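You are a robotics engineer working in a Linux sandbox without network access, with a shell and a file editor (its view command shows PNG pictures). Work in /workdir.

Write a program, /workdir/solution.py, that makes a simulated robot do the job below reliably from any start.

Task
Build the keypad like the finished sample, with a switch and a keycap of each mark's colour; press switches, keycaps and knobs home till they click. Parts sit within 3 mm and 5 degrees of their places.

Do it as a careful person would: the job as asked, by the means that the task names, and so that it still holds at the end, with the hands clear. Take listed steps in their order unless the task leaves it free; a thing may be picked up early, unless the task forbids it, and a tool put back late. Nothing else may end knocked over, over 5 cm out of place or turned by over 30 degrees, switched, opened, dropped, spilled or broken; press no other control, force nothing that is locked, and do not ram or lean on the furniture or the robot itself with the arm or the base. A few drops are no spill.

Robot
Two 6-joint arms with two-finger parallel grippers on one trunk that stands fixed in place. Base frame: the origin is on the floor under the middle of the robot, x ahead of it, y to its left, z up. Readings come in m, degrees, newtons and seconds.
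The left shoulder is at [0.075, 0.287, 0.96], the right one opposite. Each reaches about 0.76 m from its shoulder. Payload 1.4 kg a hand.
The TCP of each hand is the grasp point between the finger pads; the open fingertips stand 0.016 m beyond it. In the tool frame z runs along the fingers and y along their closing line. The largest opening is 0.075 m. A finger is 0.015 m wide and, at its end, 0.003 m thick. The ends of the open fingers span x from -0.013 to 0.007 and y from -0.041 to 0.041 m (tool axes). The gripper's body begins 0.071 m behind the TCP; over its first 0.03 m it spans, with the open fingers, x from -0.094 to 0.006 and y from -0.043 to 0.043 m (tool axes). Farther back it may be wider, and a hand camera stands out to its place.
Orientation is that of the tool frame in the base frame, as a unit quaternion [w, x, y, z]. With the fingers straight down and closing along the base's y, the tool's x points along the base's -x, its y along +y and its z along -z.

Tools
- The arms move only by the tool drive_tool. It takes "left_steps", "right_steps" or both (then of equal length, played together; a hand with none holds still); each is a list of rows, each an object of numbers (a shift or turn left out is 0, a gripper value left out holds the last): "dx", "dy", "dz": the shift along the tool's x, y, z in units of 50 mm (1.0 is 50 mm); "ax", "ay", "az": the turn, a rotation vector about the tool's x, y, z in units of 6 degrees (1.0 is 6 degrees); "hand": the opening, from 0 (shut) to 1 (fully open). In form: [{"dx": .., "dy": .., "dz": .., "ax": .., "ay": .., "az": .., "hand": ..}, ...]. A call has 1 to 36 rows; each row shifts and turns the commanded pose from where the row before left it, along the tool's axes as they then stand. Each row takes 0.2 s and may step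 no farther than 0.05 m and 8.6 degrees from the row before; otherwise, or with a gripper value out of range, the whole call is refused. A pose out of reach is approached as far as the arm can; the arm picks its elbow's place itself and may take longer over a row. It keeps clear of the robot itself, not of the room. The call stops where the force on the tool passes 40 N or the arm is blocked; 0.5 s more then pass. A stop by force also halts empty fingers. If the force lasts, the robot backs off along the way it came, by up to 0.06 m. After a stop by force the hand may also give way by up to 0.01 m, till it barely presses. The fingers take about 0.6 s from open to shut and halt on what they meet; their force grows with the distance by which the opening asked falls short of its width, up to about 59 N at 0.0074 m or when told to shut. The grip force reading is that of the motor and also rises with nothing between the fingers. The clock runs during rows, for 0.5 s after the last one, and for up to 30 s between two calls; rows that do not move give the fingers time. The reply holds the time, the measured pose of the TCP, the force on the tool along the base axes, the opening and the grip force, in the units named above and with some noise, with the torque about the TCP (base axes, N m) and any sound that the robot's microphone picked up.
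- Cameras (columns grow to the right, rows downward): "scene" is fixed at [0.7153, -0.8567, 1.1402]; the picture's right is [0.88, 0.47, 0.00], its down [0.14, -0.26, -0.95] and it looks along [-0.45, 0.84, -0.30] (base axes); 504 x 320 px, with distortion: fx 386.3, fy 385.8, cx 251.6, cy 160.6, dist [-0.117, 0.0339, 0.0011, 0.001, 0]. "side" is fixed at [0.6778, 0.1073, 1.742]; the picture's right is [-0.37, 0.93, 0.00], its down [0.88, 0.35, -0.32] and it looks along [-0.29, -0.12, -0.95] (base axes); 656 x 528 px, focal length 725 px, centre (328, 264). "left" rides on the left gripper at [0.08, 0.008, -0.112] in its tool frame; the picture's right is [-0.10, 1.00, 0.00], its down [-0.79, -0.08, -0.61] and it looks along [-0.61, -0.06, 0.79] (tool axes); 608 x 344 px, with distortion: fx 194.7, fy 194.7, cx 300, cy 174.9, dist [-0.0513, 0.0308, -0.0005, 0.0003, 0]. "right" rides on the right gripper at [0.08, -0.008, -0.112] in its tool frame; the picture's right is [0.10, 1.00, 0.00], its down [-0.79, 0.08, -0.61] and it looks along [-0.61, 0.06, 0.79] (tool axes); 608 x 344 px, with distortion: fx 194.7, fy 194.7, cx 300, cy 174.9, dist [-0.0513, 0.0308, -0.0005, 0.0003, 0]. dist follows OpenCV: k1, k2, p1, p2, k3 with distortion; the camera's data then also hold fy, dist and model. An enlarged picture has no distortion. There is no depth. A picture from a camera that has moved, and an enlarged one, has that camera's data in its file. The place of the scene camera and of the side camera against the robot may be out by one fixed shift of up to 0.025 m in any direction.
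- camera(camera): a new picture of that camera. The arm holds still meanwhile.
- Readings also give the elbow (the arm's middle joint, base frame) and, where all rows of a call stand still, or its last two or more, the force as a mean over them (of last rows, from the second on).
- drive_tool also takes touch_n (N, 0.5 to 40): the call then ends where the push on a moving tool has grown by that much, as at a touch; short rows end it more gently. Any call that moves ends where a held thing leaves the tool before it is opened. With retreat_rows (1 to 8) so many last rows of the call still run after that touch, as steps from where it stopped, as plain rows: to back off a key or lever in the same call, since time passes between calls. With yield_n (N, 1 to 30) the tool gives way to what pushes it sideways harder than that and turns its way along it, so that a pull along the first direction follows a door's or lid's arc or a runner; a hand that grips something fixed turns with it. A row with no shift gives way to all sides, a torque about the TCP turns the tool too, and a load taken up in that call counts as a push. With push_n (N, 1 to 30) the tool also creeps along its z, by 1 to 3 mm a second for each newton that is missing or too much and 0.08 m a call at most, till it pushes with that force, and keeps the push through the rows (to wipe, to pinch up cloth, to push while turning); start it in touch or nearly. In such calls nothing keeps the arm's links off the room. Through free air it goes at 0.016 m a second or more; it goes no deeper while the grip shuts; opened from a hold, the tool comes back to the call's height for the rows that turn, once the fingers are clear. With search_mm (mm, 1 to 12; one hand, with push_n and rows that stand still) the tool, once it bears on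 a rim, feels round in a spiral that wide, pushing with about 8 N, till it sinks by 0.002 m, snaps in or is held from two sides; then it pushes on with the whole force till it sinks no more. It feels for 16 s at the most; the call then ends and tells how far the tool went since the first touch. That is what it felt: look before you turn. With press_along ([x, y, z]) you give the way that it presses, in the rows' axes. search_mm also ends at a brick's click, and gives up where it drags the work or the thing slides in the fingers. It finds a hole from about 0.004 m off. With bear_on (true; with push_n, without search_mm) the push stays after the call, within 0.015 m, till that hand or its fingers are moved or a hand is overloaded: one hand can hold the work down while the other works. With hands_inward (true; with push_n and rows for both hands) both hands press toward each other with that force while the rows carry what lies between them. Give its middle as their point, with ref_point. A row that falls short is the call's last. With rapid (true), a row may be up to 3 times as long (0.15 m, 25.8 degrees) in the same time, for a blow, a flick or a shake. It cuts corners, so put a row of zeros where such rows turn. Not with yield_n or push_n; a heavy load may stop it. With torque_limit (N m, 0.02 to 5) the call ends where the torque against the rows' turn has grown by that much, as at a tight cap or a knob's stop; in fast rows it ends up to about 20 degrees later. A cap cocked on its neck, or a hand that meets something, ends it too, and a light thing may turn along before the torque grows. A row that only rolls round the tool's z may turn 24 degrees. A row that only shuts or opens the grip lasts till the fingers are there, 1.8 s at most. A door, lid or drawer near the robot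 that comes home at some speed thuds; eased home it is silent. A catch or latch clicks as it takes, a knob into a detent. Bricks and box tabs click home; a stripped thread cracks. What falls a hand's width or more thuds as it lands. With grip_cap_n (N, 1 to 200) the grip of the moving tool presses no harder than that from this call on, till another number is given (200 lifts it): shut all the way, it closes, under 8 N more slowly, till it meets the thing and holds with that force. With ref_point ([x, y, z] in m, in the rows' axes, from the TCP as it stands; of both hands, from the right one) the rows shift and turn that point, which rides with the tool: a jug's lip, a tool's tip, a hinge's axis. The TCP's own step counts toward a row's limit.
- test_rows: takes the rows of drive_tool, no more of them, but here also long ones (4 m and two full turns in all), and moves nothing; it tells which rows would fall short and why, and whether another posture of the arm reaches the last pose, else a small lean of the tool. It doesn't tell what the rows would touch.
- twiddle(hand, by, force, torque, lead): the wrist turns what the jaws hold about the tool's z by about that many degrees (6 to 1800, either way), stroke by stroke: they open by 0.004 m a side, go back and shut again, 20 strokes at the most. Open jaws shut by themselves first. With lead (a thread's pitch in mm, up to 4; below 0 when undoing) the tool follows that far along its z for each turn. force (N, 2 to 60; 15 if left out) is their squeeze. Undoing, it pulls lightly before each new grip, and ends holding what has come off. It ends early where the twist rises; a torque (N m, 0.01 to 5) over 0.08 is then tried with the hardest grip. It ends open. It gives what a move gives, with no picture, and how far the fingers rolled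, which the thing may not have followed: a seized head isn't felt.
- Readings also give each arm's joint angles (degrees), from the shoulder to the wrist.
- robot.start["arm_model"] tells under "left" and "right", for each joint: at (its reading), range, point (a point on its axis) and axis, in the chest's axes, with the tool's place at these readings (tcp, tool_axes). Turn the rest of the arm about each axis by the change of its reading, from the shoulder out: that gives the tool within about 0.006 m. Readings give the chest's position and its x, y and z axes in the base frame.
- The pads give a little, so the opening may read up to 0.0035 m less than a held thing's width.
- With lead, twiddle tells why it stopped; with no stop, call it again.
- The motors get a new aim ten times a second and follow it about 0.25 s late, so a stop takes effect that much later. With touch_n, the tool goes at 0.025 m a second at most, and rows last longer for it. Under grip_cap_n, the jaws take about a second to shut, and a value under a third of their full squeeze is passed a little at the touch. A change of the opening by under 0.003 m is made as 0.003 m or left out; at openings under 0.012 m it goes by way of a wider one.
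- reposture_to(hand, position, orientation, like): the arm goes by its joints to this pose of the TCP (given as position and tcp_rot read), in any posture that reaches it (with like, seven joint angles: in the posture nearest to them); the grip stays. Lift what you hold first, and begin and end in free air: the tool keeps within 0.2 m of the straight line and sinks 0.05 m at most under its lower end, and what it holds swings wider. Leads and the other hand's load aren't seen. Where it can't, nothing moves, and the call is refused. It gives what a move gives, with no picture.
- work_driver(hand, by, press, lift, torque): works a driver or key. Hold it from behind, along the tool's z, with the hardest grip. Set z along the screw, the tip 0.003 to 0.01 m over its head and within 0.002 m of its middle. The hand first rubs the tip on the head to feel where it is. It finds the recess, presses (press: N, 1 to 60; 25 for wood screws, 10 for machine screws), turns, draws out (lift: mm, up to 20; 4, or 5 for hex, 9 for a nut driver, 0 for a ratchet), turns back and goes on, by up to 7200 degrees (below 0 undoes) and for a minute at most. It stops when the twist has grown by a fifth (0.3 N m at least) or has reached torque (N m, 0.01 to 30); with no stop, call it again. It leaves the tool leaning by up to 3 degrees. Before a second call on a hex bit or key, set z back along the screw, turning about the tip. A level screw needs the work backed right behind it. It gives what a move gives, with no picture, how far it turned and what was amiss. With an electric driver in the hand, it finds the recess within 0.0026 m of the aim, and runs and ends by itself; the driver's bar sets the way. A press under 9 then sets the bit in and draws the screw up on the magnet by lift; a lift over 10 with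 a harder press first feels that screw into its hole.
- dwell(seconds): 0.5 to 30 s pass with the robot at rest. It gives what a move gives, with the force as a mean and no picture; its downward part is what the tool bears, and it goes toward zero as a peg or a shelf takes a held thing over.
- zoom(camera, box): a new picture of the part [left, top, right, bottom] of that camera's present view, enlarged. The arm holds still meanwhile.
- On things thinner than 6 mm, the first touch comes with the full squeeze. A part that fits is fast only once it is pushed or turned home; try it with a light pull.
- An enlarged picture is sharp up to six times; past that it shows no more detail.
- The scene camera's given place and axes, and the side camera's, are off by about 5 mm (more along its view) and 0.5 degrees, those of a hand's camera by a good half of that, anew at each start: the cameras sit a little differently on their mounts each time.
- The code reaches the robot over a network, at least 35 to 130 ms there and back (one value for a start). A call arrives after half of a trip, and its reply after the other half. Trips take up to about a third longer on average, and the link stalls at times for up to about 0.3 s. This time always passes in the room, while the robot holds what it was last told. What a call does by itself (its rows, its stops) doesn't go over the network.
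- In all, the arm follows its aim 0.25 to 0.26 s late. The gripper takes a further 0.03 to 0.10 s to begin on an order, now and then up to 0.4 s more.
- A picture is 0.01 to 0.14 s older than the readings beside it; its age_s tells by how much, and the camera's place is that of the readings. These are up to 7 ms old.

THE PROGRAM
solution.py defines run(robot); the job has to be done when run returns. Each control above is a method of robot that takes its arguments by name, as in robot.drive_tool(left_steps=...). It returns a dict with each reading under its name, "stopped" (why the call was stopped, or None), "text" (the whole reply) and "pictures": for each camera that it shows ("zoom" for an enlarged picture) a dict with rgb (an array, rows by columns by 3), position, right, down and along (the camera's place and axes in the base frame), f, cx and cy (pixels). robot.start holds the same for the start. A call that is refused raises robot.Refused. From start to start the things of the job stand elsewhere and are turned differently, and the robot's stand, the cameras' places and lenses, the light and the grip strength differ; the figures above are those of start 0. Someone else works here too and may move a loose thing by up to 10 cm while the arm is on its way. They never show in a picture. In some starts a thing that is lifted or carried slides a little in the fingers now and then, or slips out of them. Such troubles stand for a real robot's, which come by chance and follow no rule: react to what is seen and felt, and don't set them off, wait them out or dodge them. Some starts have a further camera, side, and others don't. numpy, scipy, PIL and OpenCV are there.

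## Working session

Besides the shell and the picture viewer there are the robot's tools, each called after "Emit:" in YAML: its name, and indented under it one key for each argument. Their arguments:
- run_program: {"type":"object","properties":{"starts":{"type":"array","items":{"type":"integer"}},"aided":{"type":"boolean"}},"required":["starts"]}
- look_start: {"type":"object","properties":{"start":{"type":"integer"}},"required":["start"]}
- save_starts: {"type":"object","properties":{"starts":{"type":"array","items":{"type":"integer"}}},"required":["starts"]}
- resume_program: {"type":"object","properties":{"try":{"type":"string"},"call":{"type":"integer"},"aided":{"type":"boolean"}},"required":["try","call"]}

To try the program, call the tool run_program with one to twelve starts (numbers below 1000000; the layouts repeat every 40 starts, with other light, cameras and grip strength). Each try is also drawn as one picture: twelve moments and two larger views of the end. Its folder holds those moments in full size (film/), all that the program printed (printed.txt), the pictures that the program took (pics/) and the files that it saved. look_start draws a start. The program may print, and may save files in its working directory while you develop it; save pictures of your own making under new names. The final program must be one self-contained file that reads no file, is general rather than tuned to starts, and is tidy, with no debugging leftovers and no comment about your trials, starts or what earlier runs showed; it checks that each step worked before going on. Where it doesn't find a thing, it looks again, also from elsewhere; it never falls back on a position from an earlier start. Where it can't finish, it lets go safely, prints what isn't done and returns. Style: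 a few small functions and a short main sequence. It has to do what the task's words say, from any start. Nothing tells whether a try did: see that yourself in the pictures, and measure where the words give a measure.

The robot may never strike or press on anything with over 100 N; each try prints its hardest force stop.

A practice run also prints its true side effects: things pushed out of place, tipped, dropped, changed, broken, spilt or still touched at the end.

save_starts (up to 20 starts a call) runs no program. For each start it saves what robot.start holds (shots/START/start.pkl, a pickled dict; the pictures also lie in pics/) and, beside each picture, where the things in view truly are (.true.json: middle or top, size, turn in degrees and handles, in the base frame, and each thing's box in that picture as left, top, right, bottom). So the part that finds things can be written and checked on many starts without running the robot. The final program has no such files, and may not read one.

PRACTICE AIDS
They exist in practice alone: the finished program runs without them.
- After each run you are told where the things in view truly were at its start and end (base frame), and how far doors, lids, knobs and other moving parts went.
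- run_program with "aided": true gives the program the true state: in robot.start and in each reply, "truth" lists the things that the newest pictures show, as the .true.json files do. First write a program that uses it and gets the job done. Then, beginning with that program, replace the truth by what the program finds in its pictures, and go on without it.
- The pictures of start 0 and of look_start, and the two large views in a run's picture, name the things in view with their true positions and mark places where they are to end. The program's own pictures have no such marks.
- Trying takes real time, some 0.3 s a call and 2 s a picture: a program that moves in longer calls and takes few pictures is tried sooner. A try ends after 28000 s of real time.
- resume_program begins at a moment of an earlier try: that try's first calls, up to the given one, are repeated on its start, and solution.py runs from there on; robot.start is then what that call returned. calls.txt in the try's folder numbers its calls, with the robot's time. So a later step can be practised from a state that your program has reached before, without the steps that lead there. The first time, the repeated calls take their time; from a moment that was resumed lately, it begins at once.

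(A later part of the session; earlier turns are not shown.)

View /workdir/runs/055_start12013/film.png

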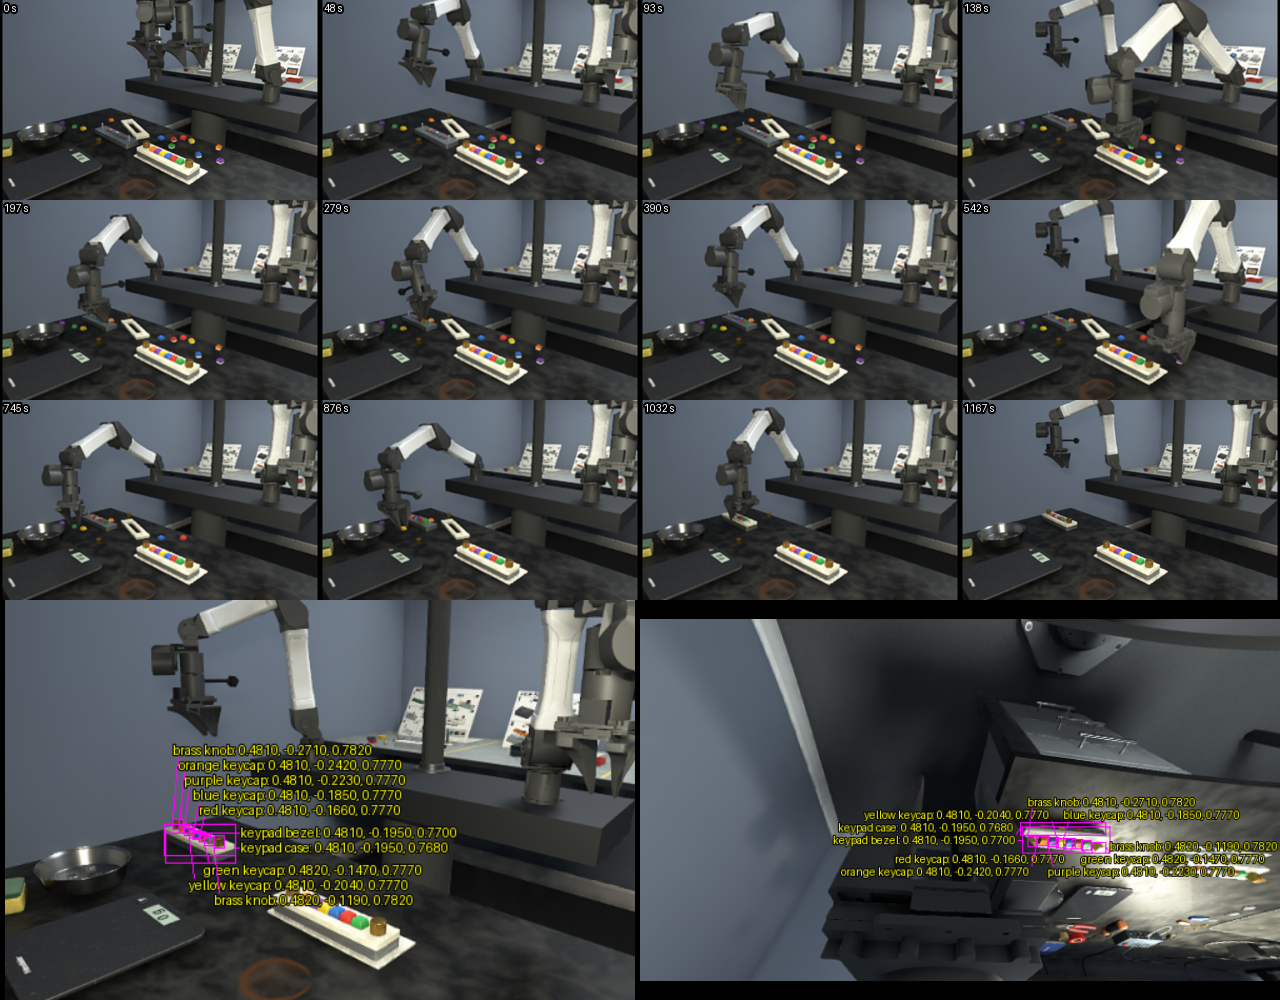

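Emit:
run_program:
  starts: [12022,12024,12025,12026,12027,12028,12030,12031,12032,12034,12035,12036]

```text
start 12022: the program ran to its end; ended at 1108 s after 616 calls; force stops 0; side effects: none; picture: runs/056_start12022/film.png
truly, at the start (base frame, m): keypad case middle [0.535, -0.008, 0.768], turned 126.0 degrees; keypad bezel middle [0.406, -0.046, 0.754], turned -91.0 degrees; green key switch middle [0.39, 0.151, 0.758], turned 128.0 degrees; green keycap middle [0.639, -0.299, 0.755], turned -67.0 degrees; red key switch middle [0.448, 0.343, 0.758], turned -24.0 degrees; red keycap middle [0.528, -0.296, 0.755], turned -53.0 degrees; blue key switch middle [0.503, -0.174, 0.758], turned -59.0 degrees; blue keycap middle [0.5, -0.132, 0.755], turned 87.0 degrees; yellow key switch middle [0.443, 0.295, 0.758], turned -96.0 degrees; yellow keycap middle [0.455, -0.126, 0.755], turned 1.0 degrees; purple key switch middle [0.355, -0.08, 0.758], turned 65.0 degrees; purple keycap middle [0.551, -0.159, 0.755], turned -151.0 degrees; orange key switch middle [0.353, 0.043, 0.758], turned -73.0 degrees; orange keycap middle [0.55, -0.226, 0.755], turned 159.0 degrees; brass knob middle [0.378, -0.187, 0.758], turned -138.0 degrees; brass knob middle [0.6, -0.206, 0.758], turned -169.0 degrees
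truly, at the end (base frame, m): keypad case middle [0.45, -0.243, 0.768], turned -172.0 degrees; keypad bezel middle [0.45, -0.243, 0.77], turned -172.0 degrees; green key switch middle [0.497, -0.236, 0.768], turned 9.0 degrees; green keycap middle [0.497, -0.236, 0.777], turned -171.0 degrees; red key switch middle [0.479, -0.239, 0.769], turned 8.0 degrees; red keycap middle [0.479, -0.239, 0.777], turned 8.0 degrees; blue key switch middle [0.46, -0.241, 0.769], turned -82.0 degrees; blue keycap middle [0.46, -0.241, 0.777], turned 8.0 degrees; yellow key switch middle [0.441, -0.244, 0.769], turned -81.0 degrees; yellow keycap middle [0.441, -0.244, 0.777], turned 8.0 degrees; purple key switch middle [0.422, -0.247, 0.769], turned 98.0 degrees; purple keycap middle [0.422, -0.247, 0.777], turned -172.0 degrees; orange key switch middle [0.403, -0.25, 0.769], turned -82.0 degrees; orange keycap middle [0.403, -0.25, 0.777], turned 98.0 degrees; brass knob middle [0.525, -0.232, 0.782], turned -174.0 degrees; brass knob middle [0.375, -0.254, 0.782], turned 96.0 degrees

start 12024: the program ran to its end; ended at 1206 s after 652 calls; force stops 0; side effects: none; picture: runs/056_start12024/film.png
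truly, at the start (base frame, m): keypad case middle [0.518, 0.057, 0.768], turned -89.0 degrees; keypad bezel middle [0.405, 0.07, 0.754], turned -90.0 degrees; green key switch middle [0.366, 0.325, 0.758], turned -137.0 degrees; green keycap middle [0.51, -0.165, 0.755], turned -104.0 degrees; red key switch middle [0.389, 0.265, 0.758], turned -91.0 degrees; red keycap middle [0.46, 0.026, 0.755], turned 115.0 degrees; blue key switch middle [0.461, 0.162, 0.758], turned -68.0 degrees; blue keycap middle [0.422, 0.196, 0.755], turned 135.0 degrees; yellow key switch middle [0.407, -0.086, 0.758], turned 35.0 degrees; yellow keycap middle [0.573, 0.124, 0.755], turned -138.0 degrees; purple key switch middle [0.432, 0.377, 0.758], turned -142.0 degrees; purple keycap middle [0.384, -0.179, 0.755], turned 57.0 degrees; orange key switch middle [0.447, 0.246, 0.758], turned 138.0 degrees; orange keycap middle [0.399, -0.041, 0.755], turned -100.0 degrees; brass knob middle [0.46, -0.06, 0.758], turned 24.0 degrees; brass knob middle [0.462, -0.152, 0.758], turned 65.0 degrees
truly, at the end (base frame, m): keypad case middle [0.423, 0.298, 0.768], turned -91.0 degrees; keypad bezel middle [0.423, 0.297, 0.77], turned -91.0 degrees; green key switch middle [0.423, 0.345, 0.769], turned 89.0 degrees; green keycap middle [0.423, 0.345, 0.777], turned 180.0 degrees; red key switch middle [0.423, 0.326, 0.769], turned 90.0 degrees; red keycap middle [0.423, 0.326, 0.777], turned 0.0 degrees; blue key switch middle [0.423, 0.307, 0.769], turned 179.0 degrees; blue keycap middle [0.423, 0.307, 0.777], turned 89.0 degrees; yellow key switch middle [0.423, 0.288, 0.769], turned 0.0 degrees; yellow keycap middle [0.423, 0.288, 0.777], turned 178.0 degrees; purple key switch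 middle [0.422, 0.269, 0.769], turned -2.0 degrees; purple keycap middle [0.422, 0.269, 0.777], turned -1.0 degrees; orange key switch middle [0.422, 0.25, 0.769], turned -3.0 degrees; orange keycap middle [0.422, 0.25, 0.777], turned -91.0 degrees; brass knob middle [0.424, 0.374, 0.782], turned -18.0 degrees; brass knob middle [0.422, 0.222, 0.782], turned -22.0 degrees

start 12025: the program ran to its end; ended at 1221 s after 632 calls; force stops 0; side effects: none; picture: runs/056_start12025/film.png
truly, at the start (base frame, m): keypad case middle [0.571, 0.061, 0.768], turned 81.0 degrees; keypad bezel middle [0.405, 0.07, 0.754], turned -90.0 degrees; green key switch middle [0.356, 0.429, 0.758], turned -39.0 degrees; green keycap middle [0.439, -0.105, 0.755], turned 73.0 degrees; red key switch middle [0.377, 0.234, 0.758], turned -161.0 degrees; red keycap middle [0.423, -0.184, 0.755], turned 145.0 degrees; blue key switch middle [0.406, 0.373, 0.758], turned 9.0 degrees; blue keycap middle [0.397, 0.196, 0.755], turned -134.0 degrees; yellow key switch middle [0.386, 0.3, 0.758], turned 6.0 degrees; yellow keycap middle [0.422, -0.062, 0.755], turned -41.0 degrees; purple key switch middle [0.53, 0.444, 0.758], turned -70.0 degrees; purple keycap middle [0.475, 0.048, 0.755], turned 163.0 degrees; orange key switch middle [0.473, 0.141, 0.758], turned -2.0 degrees; orange keycap middle [0.578, -0.152, 0.755], turned -39.0 degrees; brass knob middle [0.536, -0.084, 0.758], turned 179.0 degrees; brass knob middle [0.355, 0.136, 0.758], turned -49.0 degrees
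truly, at the end (base frame, m): keypad case middle [0.422, 0.343, 0.768], turned 94.0 degrees; keypad bezel middle [0.422, 0.343, 0.77], turned 94.0 degrees; green key switch middle [0.425, 0.295, 0.769], turned 96.0 degrees; green keycap middle [0.425, 0.295, 0.777], turned -86.0 degrees; red key switch middle [0.424, 0.314, 0.769], turned -86.0 degrees; red keycap middle [0.424, 0.314, 0.777], turned 4.0 degrees; blue key switch middle [0.422, 0.333, 0.769], turned 95.0 degrees; blue keycap middle [0.422, 0.333, 0.777], turned -86.0 degrees; yellow key switch middle [0.421, 0.352, 0.769], turned 94.0 degrees; yellow keycap middle [0.421, 0.352, 0.777], turned 93.0 degrees; purple key switch middle [0.42, 0.371, 0.769], turned -86.0 degrees; purple keycap middle [0.42, 0.371, 0.777], turned -176.0 degrees; orange key switch middle [0.419, 0.39, 0.769], turned 94.0 degrees; orange keycap middle [0.419, 0.39, 0.777], turned 94.0 degrees; brass knob middle [0.417, 0.419, 0.782], turned 169.0 degrees; brass knob middle [0.427, 0.267, 0.782], turned 47.0 degrees
red switch: it is not where it was seen

start 12026: the program ran to its end; ended at 1071 s after 568 calls; force stops 0; side effects: none; picture: runs/056_start12026/film.png
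truly, at the start (base frame, m): keypad case middle [0.47, -0.03, 0.768], turned -90.0 degrees; keypad bezel middle [0.368, -0.017, 0.754], turned -78.0 degrees; green key switch middle [0.451, 0.087, 0.758], turned -83.0 degrees; green keycap middle [0.522, -0.032, 0.755], turned 37.0 degrees; red key switch middle [0.3, -0.055, 0.758], turned -101.0 degrees; red keycap middle [0.439, -0.24, 0.755], turned -29.0 degrees; blue key switch middle [0.343, 0.191, 0.758], turned 172.0 degrees; blue keycap middle [0.395, 0.123, 0.755], turned -53.0 degrees; yellow key switch middle [0.366, 0.232, 0.758], turned 7.0 degrees; yellow keycap middle [0.33, 0.138, 0.755], turned -167.0 degrees; purple key switch middle [0.326, -0.148, 0.758], turned -140.0 degrees; purple keycap middle [0.534, 0.029, 0.755], turned 18.0 degrees; orange key switch middle [0.321, 0.246, 0.758], turned -123.0 degrees; orange keycap middle [0.492, -0.167, 0.755], turned -103.0 degrees; brass knob middle [0.379, -0.174, 0.758], turned -57.0 degrees; brass knob middle [0.52, -0.121, 0.758], turned 7.0 degrees
truly, at the end (base frame, m): keypad case middle [0.47, -0.029, 0.768], turned -90.0 degrees; keypad bezel middle [0.47, -0.029, 0.77], turned -90.0 degrees; green key switch middle [0.47, 0.018, 0.769], turned 0.0 degrees; green keycap middle [0.47, 0.018, 0.777], turned 0.0 degrees; red key switch middle [0.47, -0.001, 0.769], turned -90.0 degrees; red keycap middle [0.47, -0.001, 0.777], turned 89.0 degrees; blue key switch middle [0.47, -0.02, 0.769], turned 180.0 degrees; blue keycap middle [0.47, -0.02, 0.777], turned 0.0 degrees; yellow key switch middle [0.47, -0.039, 0.769], turned 0.0 degrees; yellow keycap middle [0.47, -0.039, 0.777], turned 180.0 degrees; purple key switch middle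 [0.469, -0.058, 0.769], turned -180.0 degrees; purple keycap middle [0.469, -0.058, 0.777], turned 0.0 degrees; orange key switch middle [0.469, -0.077, 0.769], turned 0.0 degrees; orange keycap middle [0.469, -0.077, 0.777], turned -90.0 degrees; brass knob middle [0.469, -0.105, 0.782], turned -129.0 degrees; brass knob middle [0.47, 0.047, 0.782], turned -98.0 degrees

start 12027: the program ran to its end; ended at 869 s after 498 calls; force stops 0; side effects: none; picture: runs/056_start12027/film.png
truly, at the start (base frame, m): keypad case middle [0.494, 0.188, 0.768], turned -167.0 degrees; keypad bezel middle [0.355, 0.12, 0.754], turned -90.0 degrees; green key switch middle [0.318, 0.342, 0.758], turned 80.0 degrees; green keycap middle [0.302, -0.066, 0.755], turned -95.0 degrees; red key switch middle [0.357, 0.337, 0.758], turned 110.0 degrees; red keycap middle [0.394, -0.081, 0.755], turned 21.0 degrees; blue key switch middle [0.338, 0.294, 0.758], turned -39.0 degrees; blue keycap middle [0.518, -0.011, 0.755], turned 49.0 degrees; yellow key switch middle [0.343, 0.432, 0.758], turned 145.0 degrees; yellow keycap middle [0.51, 0.057, 0.755], turned -140.0 degrees; purple key switch middle [0.461, 0.098, 0.758], turned 43.0 degrees; purple keycap middle [0.512, 0.103, 0.755], turned -25.0 degrees; orange key switch middle [0.298, 0.052, 0.758], turned 26.0 degrees; orange keycap middle [0.449, 0.049, 0.755], turned 49.0 degrees; brass knob middle [0.394, 0.275, 0.758], turned -121.0 degrees; brass knob middle [0.316, 0.01, 0.758], turned -142.0 degrees
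truly, at the end (base frame, m): keypad case middle [0.495, 0.188, 0.768], turned -167.0 degrees; keypad bezel middle [0.495, 0.188, 0.77], turned 13.0 degrees; green key switch middle [0.541, 0.199, 0.769], turned 103.0 degrees; green keycap middle [0.541, 0.199, 0.777], turned 13.0 degrees; red key switch middle [0.523, 0.195, 0.769], turned 103.0 degrees; red keycap middle [0.523, 0.195, 0.777], turned 104.0 degrees; blue key switch middle [0.504, 0.191, 0.769], turned 13.0 degrees; blue keycap middle [0.504, 0.191, 0.777], turned 103.0 degrees; yellow key switch middle [0.485, 0.186, 0.769], turned -167.0 degrees; yellow keycap middle [0.485, 0.186, 0.777], turned -77.0 degrees; purple key switch middle [0.467, 0.182, 0.769], turned 13.0 degrees; purple keycap middle [0.467, 0.182, 0.777], turned -77.0 degrees; orange key switch middle [0.448, 0.178, 0.769], turned 13.0 degrees; orange keycap middle [0.448, 0.178, 0.777], turned 13.0 degrees; brass knob middle [0.421, 0.172, 0.782], turned 147.0 degrees; brass knob middle [0.569, 0.205, 0.782], turned 171.0 degrees

start 12028: the program ran to its end; ended at 1071 s after 568 calls; force stops 0; side effects: none; picture: runs/056_start12028/film.png
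truly, at the start (base frame, m): keypad case middle [0.522, -0.058, 0.768], turned -86.0 degrees; keypad bezel middle [0.355, 0.02, 0.754], turned -90.0 degrees; green key switch middle [0.328, 0.245, 0.758], turned -29.0 degrees; green keycap middle [0.46, 0.045, 0.755], turned 137.0 degrees; red key switch middle [0.371, 0.373, 0.758], turned 86.0 degrees; red keycap middle [0.36, -0.203, 0.755], turned -134.0 degrees; blue key switch middle [0.303, 0.083, 0.758], turned -56.0 degrees; blue keycap middle [0.385, -0.112, 0.755], turned -92.0 degrees; yellow key switch middle [0.356, 0.332, 0.758], turned -146.0 degrees; yellow keycap middle [0.301, 0.012, 0.755], turned 1.0 degrees; purple key switch middle [0.465, -0.107, 0.758], turned -99.0 degrees; purple keycap middle [0.535, -0.219, 0.755], turned -67.0 degrees; orange key switch middle [0.388, 0.234, 0.758], turned 27.0 degrees; orange keycap middle [0.331, -0.245, 0.755], turned -12.0 degrees; brass knob middle [0.425, -0.129, 0.758], turned -39.0 degrees; brass knob middle [0.423, -0.194, 0.758], turned -137.0 degrees
truly, at the end (base frame, m): keypad case middle [0.427, 0.018, 0.768], turned -86.0 degrees; keypad bezel middle [0.427, 0.018, 0.77], turned -86.0 degrees; green key switch middle [0.423, 0.066, 0.769], turned -86.0 degrees; green keycap middle [0.423, 0.066, 0.777], turned 4.0 degrees; red key switch middle [0.425, 0.047, 0.769], turned 4.0 degrees; red keycap middle [0.425, 0.047, 0.777], turned -86.0 degrees; blue key switch middle [0.426, 0.028, 0.769], turned 3.0 degrees; blue keycap middle [0.426, 0.028, 0.777], turned -86.0 degrees; yellow key switch middle [0.427, 0.009, 0.769], turned -175.0 degrees; yellow keycap middle [0.427, 0.009, 0.777], turned -86.0 degrees; purple key switch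 middle [0.429, -0.01, 0.769], turned 3.0 degrees; purple keycap middle [0.429, -0.01, 0.777], turned 94.0 degrees; orange key switch middle [0.43, -0.029, 0.769], turned -84.0 degrees; orange keycap middle [0.43, -0.029, 0.777], turned 4.0 degrees; brass knob middle [0.421, 0.094, 0.782], turned 116.0 degrees; brass knob middle [0.432, -0.058, 0.782], turned 153.0 degrees
case: it slipped out of the fingers

start 12030: the program ran to its end; ended at 873 s after 493 calls; force stops 0; side effects: none; picture: runs/056_start12030/film.png
truly, at the start (base frame, m): keypad case middle [0.371, 0.091, 0.768], turned -90.0 degrees; keypad bezel middle [0.304, 0.111, 0.754], turned -92.0 degrees; green key switch middle [0.313, 0.36, 0.758], turned -35.0 degrees; green keycap middle [0.273, -0.123, 0.755], turned 92.0 degrees; red key switch middle [0.306, 0.319, 0.758], turned 83.0 degrees; red keycap middle [0.326, -0.168, 0.755], turned 77.0 degrees; blue key switch middle [0.271, -0.022, 0.758], turned -16.0 degrees; blue keycap middle [0.342, 0.293, 0.755], turned -27.0 degrees; yellow key switch middle [0.426, -0.019, 0.758], turned 81.0 degrees; yellow keycap middle [0.467, 0.096, 0.755], turned -12.0 degrees; purple key switch middle [0.437, 0.141, 0.758], turned -169.0 degrees; purple keycap middle [0.488, -0.147, 0.755], turned -143.0 degrees; orange key switch middle [0.432, 0.184, 0.758], turned 172.0 degrees; orange keycap middle [0.234, 0.033, 0.755], turned 121.0 degrees; brass knob middle [0.45, 0.047, 0.758], turned -6.0 degrees; brass knob middle [0.24, 0.133, 0.758], turned -163.0 degrees
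truly, at the end (base frame, m): keypad case middle [0.37, 0.091, 0.768], turned -90.0 degrees; keypad bezel middle [0.37, 0.091, 0.77], turned -90.0 degrees; green key switch middle [0.371, 0.139, 0.769], turned -91.0 degrees; green keycap middle [0.371, 0.139, 0.777], turned 0.0 degrees; red key switch middle [0.37, 0.12, 0.769], turned 0.0 degrees; red keycap middle [0.37, 0.12, 0.777], turned 0.0 degrees; blue key switch middle [0.37, 0.1, 0.769], turned -89.0 degrees; blue keycap middle [0.37, 0.1, 0.777], turned -90.0 degrees; yellow key switch middle [0.37, 0.081, 0.769], turned -2.0 degrees; yellow keycap middle [0.37, 0.081, 0.777], turned -1.0 degrees; purple key switch middle [0.37, 0.062, 0.769], turned 180.0 degrees; purple keycap middle [0.37, 0.062, 0.777], turned -90.0 degrees; orange key switch middle [0.37, 0.043, 0.769], turned 90.0 degrees; orange keycap middle [0.37, 0.043, 0.777], turned -180.0 degrees; brass knob middle [0.371, 0.167, 0.782], turned -125.0 degrees; brass knob middle [0.37, 0.015, 0.782], turned -165.0 degrees

start 12031: the program ran to its end; ended at 1417 s after 749 calls; force stops 0; side effects: none; picture: runs/056_start12031/film.png
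truly, at the start (base frame, m): keypad case middle [0.616, -0.015, 0.768], turned -77.0 degrees; keypad bezel middle [0.455, -0.03, 0.754], turned -90.0 degrees; green key switch middle [0.386, 0.085, 0.758], turned -104.0 degrees; green keycap middle [0.653, -0.193, 0.755], turned 92.0 degrees; red key switch middle [0.38, -0.042, 0.758], turned -91.0 degrees; red keycap middle [0.525, -0.13, 0.755], turned -12.0 degrees; blue key switch middle [0.493, 0.287, 0.758], turned -62.0 degrees; blue keycap middle [0.462, -0.168, 0.755], turned -16.0 degrees; yellow key switch middle [0.489, 0.151, 0.758], turned 82.0 degrees; yellow keycap middle [0.519, -0.184, 0.755], turned -13.0 degrees; purple key switch middle [0.483, 0.201, 0.758], turned -15.0 degrees; purple keycap middle [0.537, -0.024, 0.755], turned 176.0 degrees; orange key switch middle [0.544, 0.034, 0.758], turned -74.0 degrees; orange keycap middle [0.564, -0.316, 0.755], turned 74.0 degrees; brass knob middle [0.615, -0.142, 0.758], turned -47.0 degrees; brass knob middle [0.452, -0.241, 0.758], turned 41.0 degrees
truly, at the end (base frame, m): keypad case middle [0.431, 0.191, 0.768], turned -80.0 degrees; keypad bezel middle [0.431, 0.191, 0.77], turned -80.0 degrees; green key switch middle [0.422, 0.238, 0.769], turned -170.0 degrees; green keycap middle [0.422, 0.238, 0.777], turned -79.0 degrees; red key switch middle [0.426, 0.219, 0.769], turned -169.0 degrees; red keycap middle [0.426, 0.219, 0.777], turned -169.0 degrees; blue key switch middle [0.429, 0.2, 0.769], turned -80.0 degrees; blue keycap middle [0.429, 0.2, 0.777], turned -170.0 degrees; yellow key switch middle [0.433, 0.182, 0.769], turned -80.0 degrees; yellow keycap middle [0.433, 0.182, 0.777], turned 10.0 degrees; purple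 key switch middle [0.436, 0.163, 0.769], turned -170.0 degrees; purple keycap middle [0.436, 0.163, 0.777], turned 100.0 degrees; orange key switch middle [0.439, 0.144, 0.769], turned -80.0 degrees; orange keycap middle [0.439, 0.144, 0.777], turned 101.0 degrees; brass knob middle [0.444, 0.116, 0.782], turned 176.0 degrees; brass knob middle [0.417, 0.266, 0.782], turned -125.0 degrees
blue switch: it is not where it was seen
red keycap: the fingers missed it

start 12032: the program ran to its end; ended at 882 s after 494 calls; force stops 0; side effects: none; picture: runs/056_start12032/film.png
truly, at the start (base frame, m): keypad case middle [0.42, 0.02, 0.768], turned -90.0 degrees; keypad bezel middle [0.289, 0.004, 0.754], turned -91.0 degrees; green key switch middle [0.25, 0.147, 0.758], turned 83.0 degrees; green keycap middle [0.496, 0.038, 0.755], turned -129.0 degrees; red key switch middle [0.312, 0.26, 0.758], turned 102.0 degrees; red keycap middle [0.477, -0.163, 0.755], turned -171.0 degrees; blue key switch middle [0.331, 0.152, 0.758], turned 121.0 degrees; blue keycap middle [0.356, 0.043, 0.755], turned 60.0 degrees; yellow key switch middle [0.29, 0.159, 0.758], turned 19.0 degrees; yellow keycap middle [0.364, -0.123, 0.755], turned -44.0 degrees; purple key switch middle [0.254, 0.204, 0.758], turned -31.0 degrees; purple keycap middle [0.441, -0.2, 0.755], turned -177.0 degrees; orange key switch middle [0.351, -0.011, 0.758], turned -112.0 degrees; orange keycap middle [0.282, -0.237, 0.755], turned 127.0 degrees; brass knob middle [0.364, 0.101, 0.758], turned 18.0 degrees; brass knob middle [0.264, -0.189, 0.758], turned -70.0 degrees
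truly, at the end (base frame, m): keypad case middle [0.419, 0.02, 0.768], turned -90.0 degrees; keypad bezel middle [0.419, 0.02, 0.77], turned -91.0 degrees; green key switch middle [0.42, 0.068, 0.769], turned 1.0 degrees; green keycap middle [0.42, 0.068, 0.777], turned -90.0 degrees; red key switch middle [0.419, 0.048, 0.769], turned 90.0 degrees; red keycap middle [0.419, 0.048, 0.777], turned -90.0 degrees; blue key switch middle [0.419, 0.029, 0.769], turned 90.0 degrees; blue keycap middle [0.419, 0.029, 0.777], turned 0.0 degrees; yellow key switch middle [0.419, 0.01, 0.769], turned 0.0 degrees; yellow keycap middle [0.419, 0.01, 0.777], turned 0.0 degrees; purple key switch middle [0.419, -0.009, 0.769], turned -180.0 degrees; purple keycap middle [0.419, -0.009, 0.777], turned 180.0 degrees; orange key switch middle [0.419, -0.028, 0.769], turned -1.0 degrees; orange keycap middle [0.419, -0.028, 0.777], turned 90.0 degrees; brass knob middle [0.42, 0.096, 0.782], turned -74.0 degrees; brass knob middle [0.419, -0.056, 0.782], turned -130.0 degrees

start 12034: the program ran to its end; ended at 933 s after 521 calls; force stops 0; side effects: none; picture: runs/056_start12034/film.png
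truly, at the start (base frame, m): keypad case middle [0.486, 0.072, 0.768], turned -89.0 degrees; keypad bezel middle [0.371, 0.101, 0.754], turned -101.0 degrees; green key switch middle [0.289, 0.139, 0.758], turned 2.0 degrees; green keycap middle [0.537, -0.049, 0.755], turned -101.0 degrees; red key switch middle [0.302, 0.28, 0.758], turned 164.0 degrees; red keycap middle [0.304, 0.087, 0.755], turned -69.0 degrees; blue key switch middle [0.383, -0.041, 0.758], turned -105.0 degrees; blue keycap middle [0.426, -0.027, 0.755], turned 49.0 degrees; yellow key switch middle [0.33, 0.398, 0.758], turned 124.0 degrees; yellow keycap middle [0.345, -0.078, 0.755], turned 13.0 degrees; purple key switch middle [0.374, 0.251, 0.758], turned -37.0 degrees; purple keycap middle [0.414, 0.031, 0.755], turned -50.0 degrees; orange key switch middle [0.378, 0.314, 0.758], turned -132.0 degrees; orange keycap middle [0.286, -0.048, 0.755], turned -69.0 degrees; brass knob middle [0.412, -0.082, 0.758], turned 27.0 degrees; brass knob middle [0.468, -0.116, 0.758], turned -70.0 degrees
truly, at the end (base frame, m): keypad case middle [0.486, 0.071, 0.768], turned -89.0 degrees; keypad bezel middle [0.485, 0.071, 0.77], turned -89.0 degrees; green key switch middle [0.485, 0.119, 0.769], turned -88.0 degrees; green keycap middle [0.485, 0.119, 0.777], turned -88.0 degrees; red key switch middle [0.485, 0.1, 0.769], turned 91.0 degrees; red keycap middle [0.485, 0.1, 0.777], turned -88.0 degrees; blue key switch middle [0.486, 0.081, 0.769], turned -177.0 degrees; blue keycap middle [0.486, 0.081, 0.777], turned 1.0 degrees; yellow key switch middle [0.486, 0.062, 0.769], turned 91.0 degrees; yellow keycap middle [0.486, 0.062, 0.777], turned 2.0 degrees; purple key switch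 middle [0.487, 0.043, 0.769], turned -88.0 degrees; purple keycap middle [0.487, 0.043, 0.777], turned -88.0 degrees; orange key switch middle [0.487, 0.024, 0.769], turned -178.0 degrees; orange keycap middle [0.487, 0.024, 0.777], turned -88.0 degrees; brass knob middle [0.484, 0.147, 0.782], turned -16.0 degrees; brass knob middle [0.488, -0.005, 0.782], turned -56.0 degrees

start 12035: the program ran to its end; ended at 1213 s after 641 calls; force stops 0; side effects: none; picture: runs/056_start12035/film.png
truly, at the start (base frame, m): keypad case middle [0.509, -0.173, 0.768], turned -101.0 degrees; keypad bezel middle [0.355, -0.03, 0.754], turned -90.0 degrees; green key switch middle [0.427, 0.065, 0.758], turned 34.0 degrees; green keycap middle [0.432, -0.24, 0.755], turned 179.0 degrees; red key switch middle [0.296, -0.058, 0.758], turned -160.0 degrees; red keycap middle [0.303, -0.216, 0.755], turned 111.0 degrees; blue key switch middle [0.522, 0.025, 0.758], turned -147.0 degrees; blue keycap middle [0.405, -0.181, 0.755], turned 3.0 degrees; yellow key switch middle [0.301, 0.111, 0.758], turned -93.0 degrees; yellow keycap middle [0.346, 0.115, 0.755], turned -148.0 degrees; purple key switch middle [0.468, 0.01, 0.758], turned -43.0 degrees; purple keycap middle [0.342, -0.166, 0.755], turned 133.0 degrees; orange key switch middle [0.351, 0.268, 0.758], turned 80.0 degrees; orange keycap middle [0.519, 0.066, 0.755], turned 89.0 degrees; brass knob middle [0.421, -0.131, 0.758], turned 101.0 degrees; brass knob middle [0.511, -0.303, 0.758], turned -86.0 degrees
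truly, at the end (base frame, m): keypad case middle [0.51, -0.174, 0.768], turned -100.0 degrees; keypad bezel middle [0.511, -0.173, 0.77], turned -100.0 degrees; green key switch middle [0.519, -0.127, 0.769], turned -8.0 degrees; green keycap middle [0.519, -0.127, 0.777], turned 170.0 degrees; red key switch middle [0.515, -0.146, 0.769], turned -100.0 degrees; red keycap middle [0.515, -0.146, 0.777], turned 170.0 degrees; blue key switch middle [0.512, -0.164, 0.769], turned -100.0 degrees; blue keycap middle [0.512, -0.164, 0.777], turned -10.0 degrees; yellow key switch middle [0.509, -0.183, 0.769], turned -10.0 degrees; yellow keycap middle [0.509, -0.183, 0.777], turned 169.0 degrees; purple key switch middle [0.505, -0.202, 0.769], turned -100.0 degrees; purple keycap middle [0.505, -0.202, 0.777], turned 170.0 degrees; orange key switch middle [0.502, -0.221, 0.769], turned 78.0 degrees; orange keycap middle [0.502, -0.221, 0.777], turned 79.0 degrees; brass knob middle [0.497, -0.249, 0.782], turned 82.0 degrees; brass knob middle [0.524, -0.099, 0.782], turned -113.0 degrees
brass knob: it slipped out of the fingers
brass knob: the hand does not get round it
brass knob: the hand does not get round it
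brass knob: it is not where it was seen
brass knob: it is not where it was seen

start 12036: the program ran to its end; ended at 1425 s after 714 calls; force stops 0; side effects: none; picture: runs/056_start12036/film.png
truly, at the start (base frame, m): keypad case middle [0.468, 0.051, 0.768], turned 84.0 degrees; keypad bezel middle [0.313, 0.051, 0.754], turned -90.0 degrees; green key switch middle [0.41, 0.017, 0.758], turned -5.0 degrees; green keycap middle [0.331, -0.177, 0.755], turned -120.0 degrees; red key switch middle [0.479, 0.229, 0.758], turned 10.0 degrees; red keycap middle [0.268, -0.173, 0.755], turned -83.0 degrees; blue key switch middle [0.24, 0.141, 0.758], turned -117.0 degrees; blue keycap middle [0.255, 0.069, 0.755], turned 18.0 degrees; yellow key switch middle [0.399, 0.083, 0.758], turned 125.0 degrees; yellow keycap middle [0.339, -0.088, 0.755], turned 21.0 degrees; purple key switch middle [0.386, 0.16, 0.758], turned 44.0 degrees; purple keycap middle [0.255, -0.217, 0.755], turned -92.0 degrees; orange key switch middle [0.327, 0.278, 0.758], turned 80.0 degrees; orange keycap middle [0.422, -0.133, 0.755], turned 180.0 degrees; brass knob middle [0.363, 0.007, 0.758], turned 0.0 degrees; brass knob middle [0.395, -0.079, 0.758], turned -66.0 degrees
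truly, at the end (base frame, m): keypad case middle [0.469, 0.05, 0.768], turned 83.0 degrees; keypad bezel middle [0.469, 0.05, 0.77], turned -97.0 degrees; green key switch middle [0.463, 0.003, 0.769], turned -7.0 degrees; green keycap middle [0.463, 0.003, 0.777], turned -96.0 degrees; red key switch middle [0.466, 0.022, 0.769], turned -96.0 degrees; red keycap middle [0.466, 0.022, 0.777], turned -97.0 degrees; blue key switch middle [0.468, 0.041, 0.769], turned 84.0 degrees; blue keycap middle [0.468, 0.041, 0.777], turned -7.0 degrees; yellow key switch middle [0.47, 0.06, 0.769], turned 83.0 degrees; yellow keycap middle [0.47, 0.06, 0.777], turned 83.0 degrees; purple key switch middle [0.472, 0.079, 0.769], turned -97.0 degrees; purple keycap middle [0.472, 0.079, 0.777], turned 84.0 degrees; orange key switch middle [0.475, 0.098, 0.769], turned -7.0 degrees; orange keycap middle [0.475, 0.098, 0.777], turned -6.0 degrees; brass knob middle [0.478, 0.126, 0.782], turned -157.0 degrees; brass knob middle [0.46, -0.025, 0.782], turned -166.0 degrees
brass knob: it is not in its seat
brass knob: it is not where it was seen
brass knob: the hand does not get round it
```

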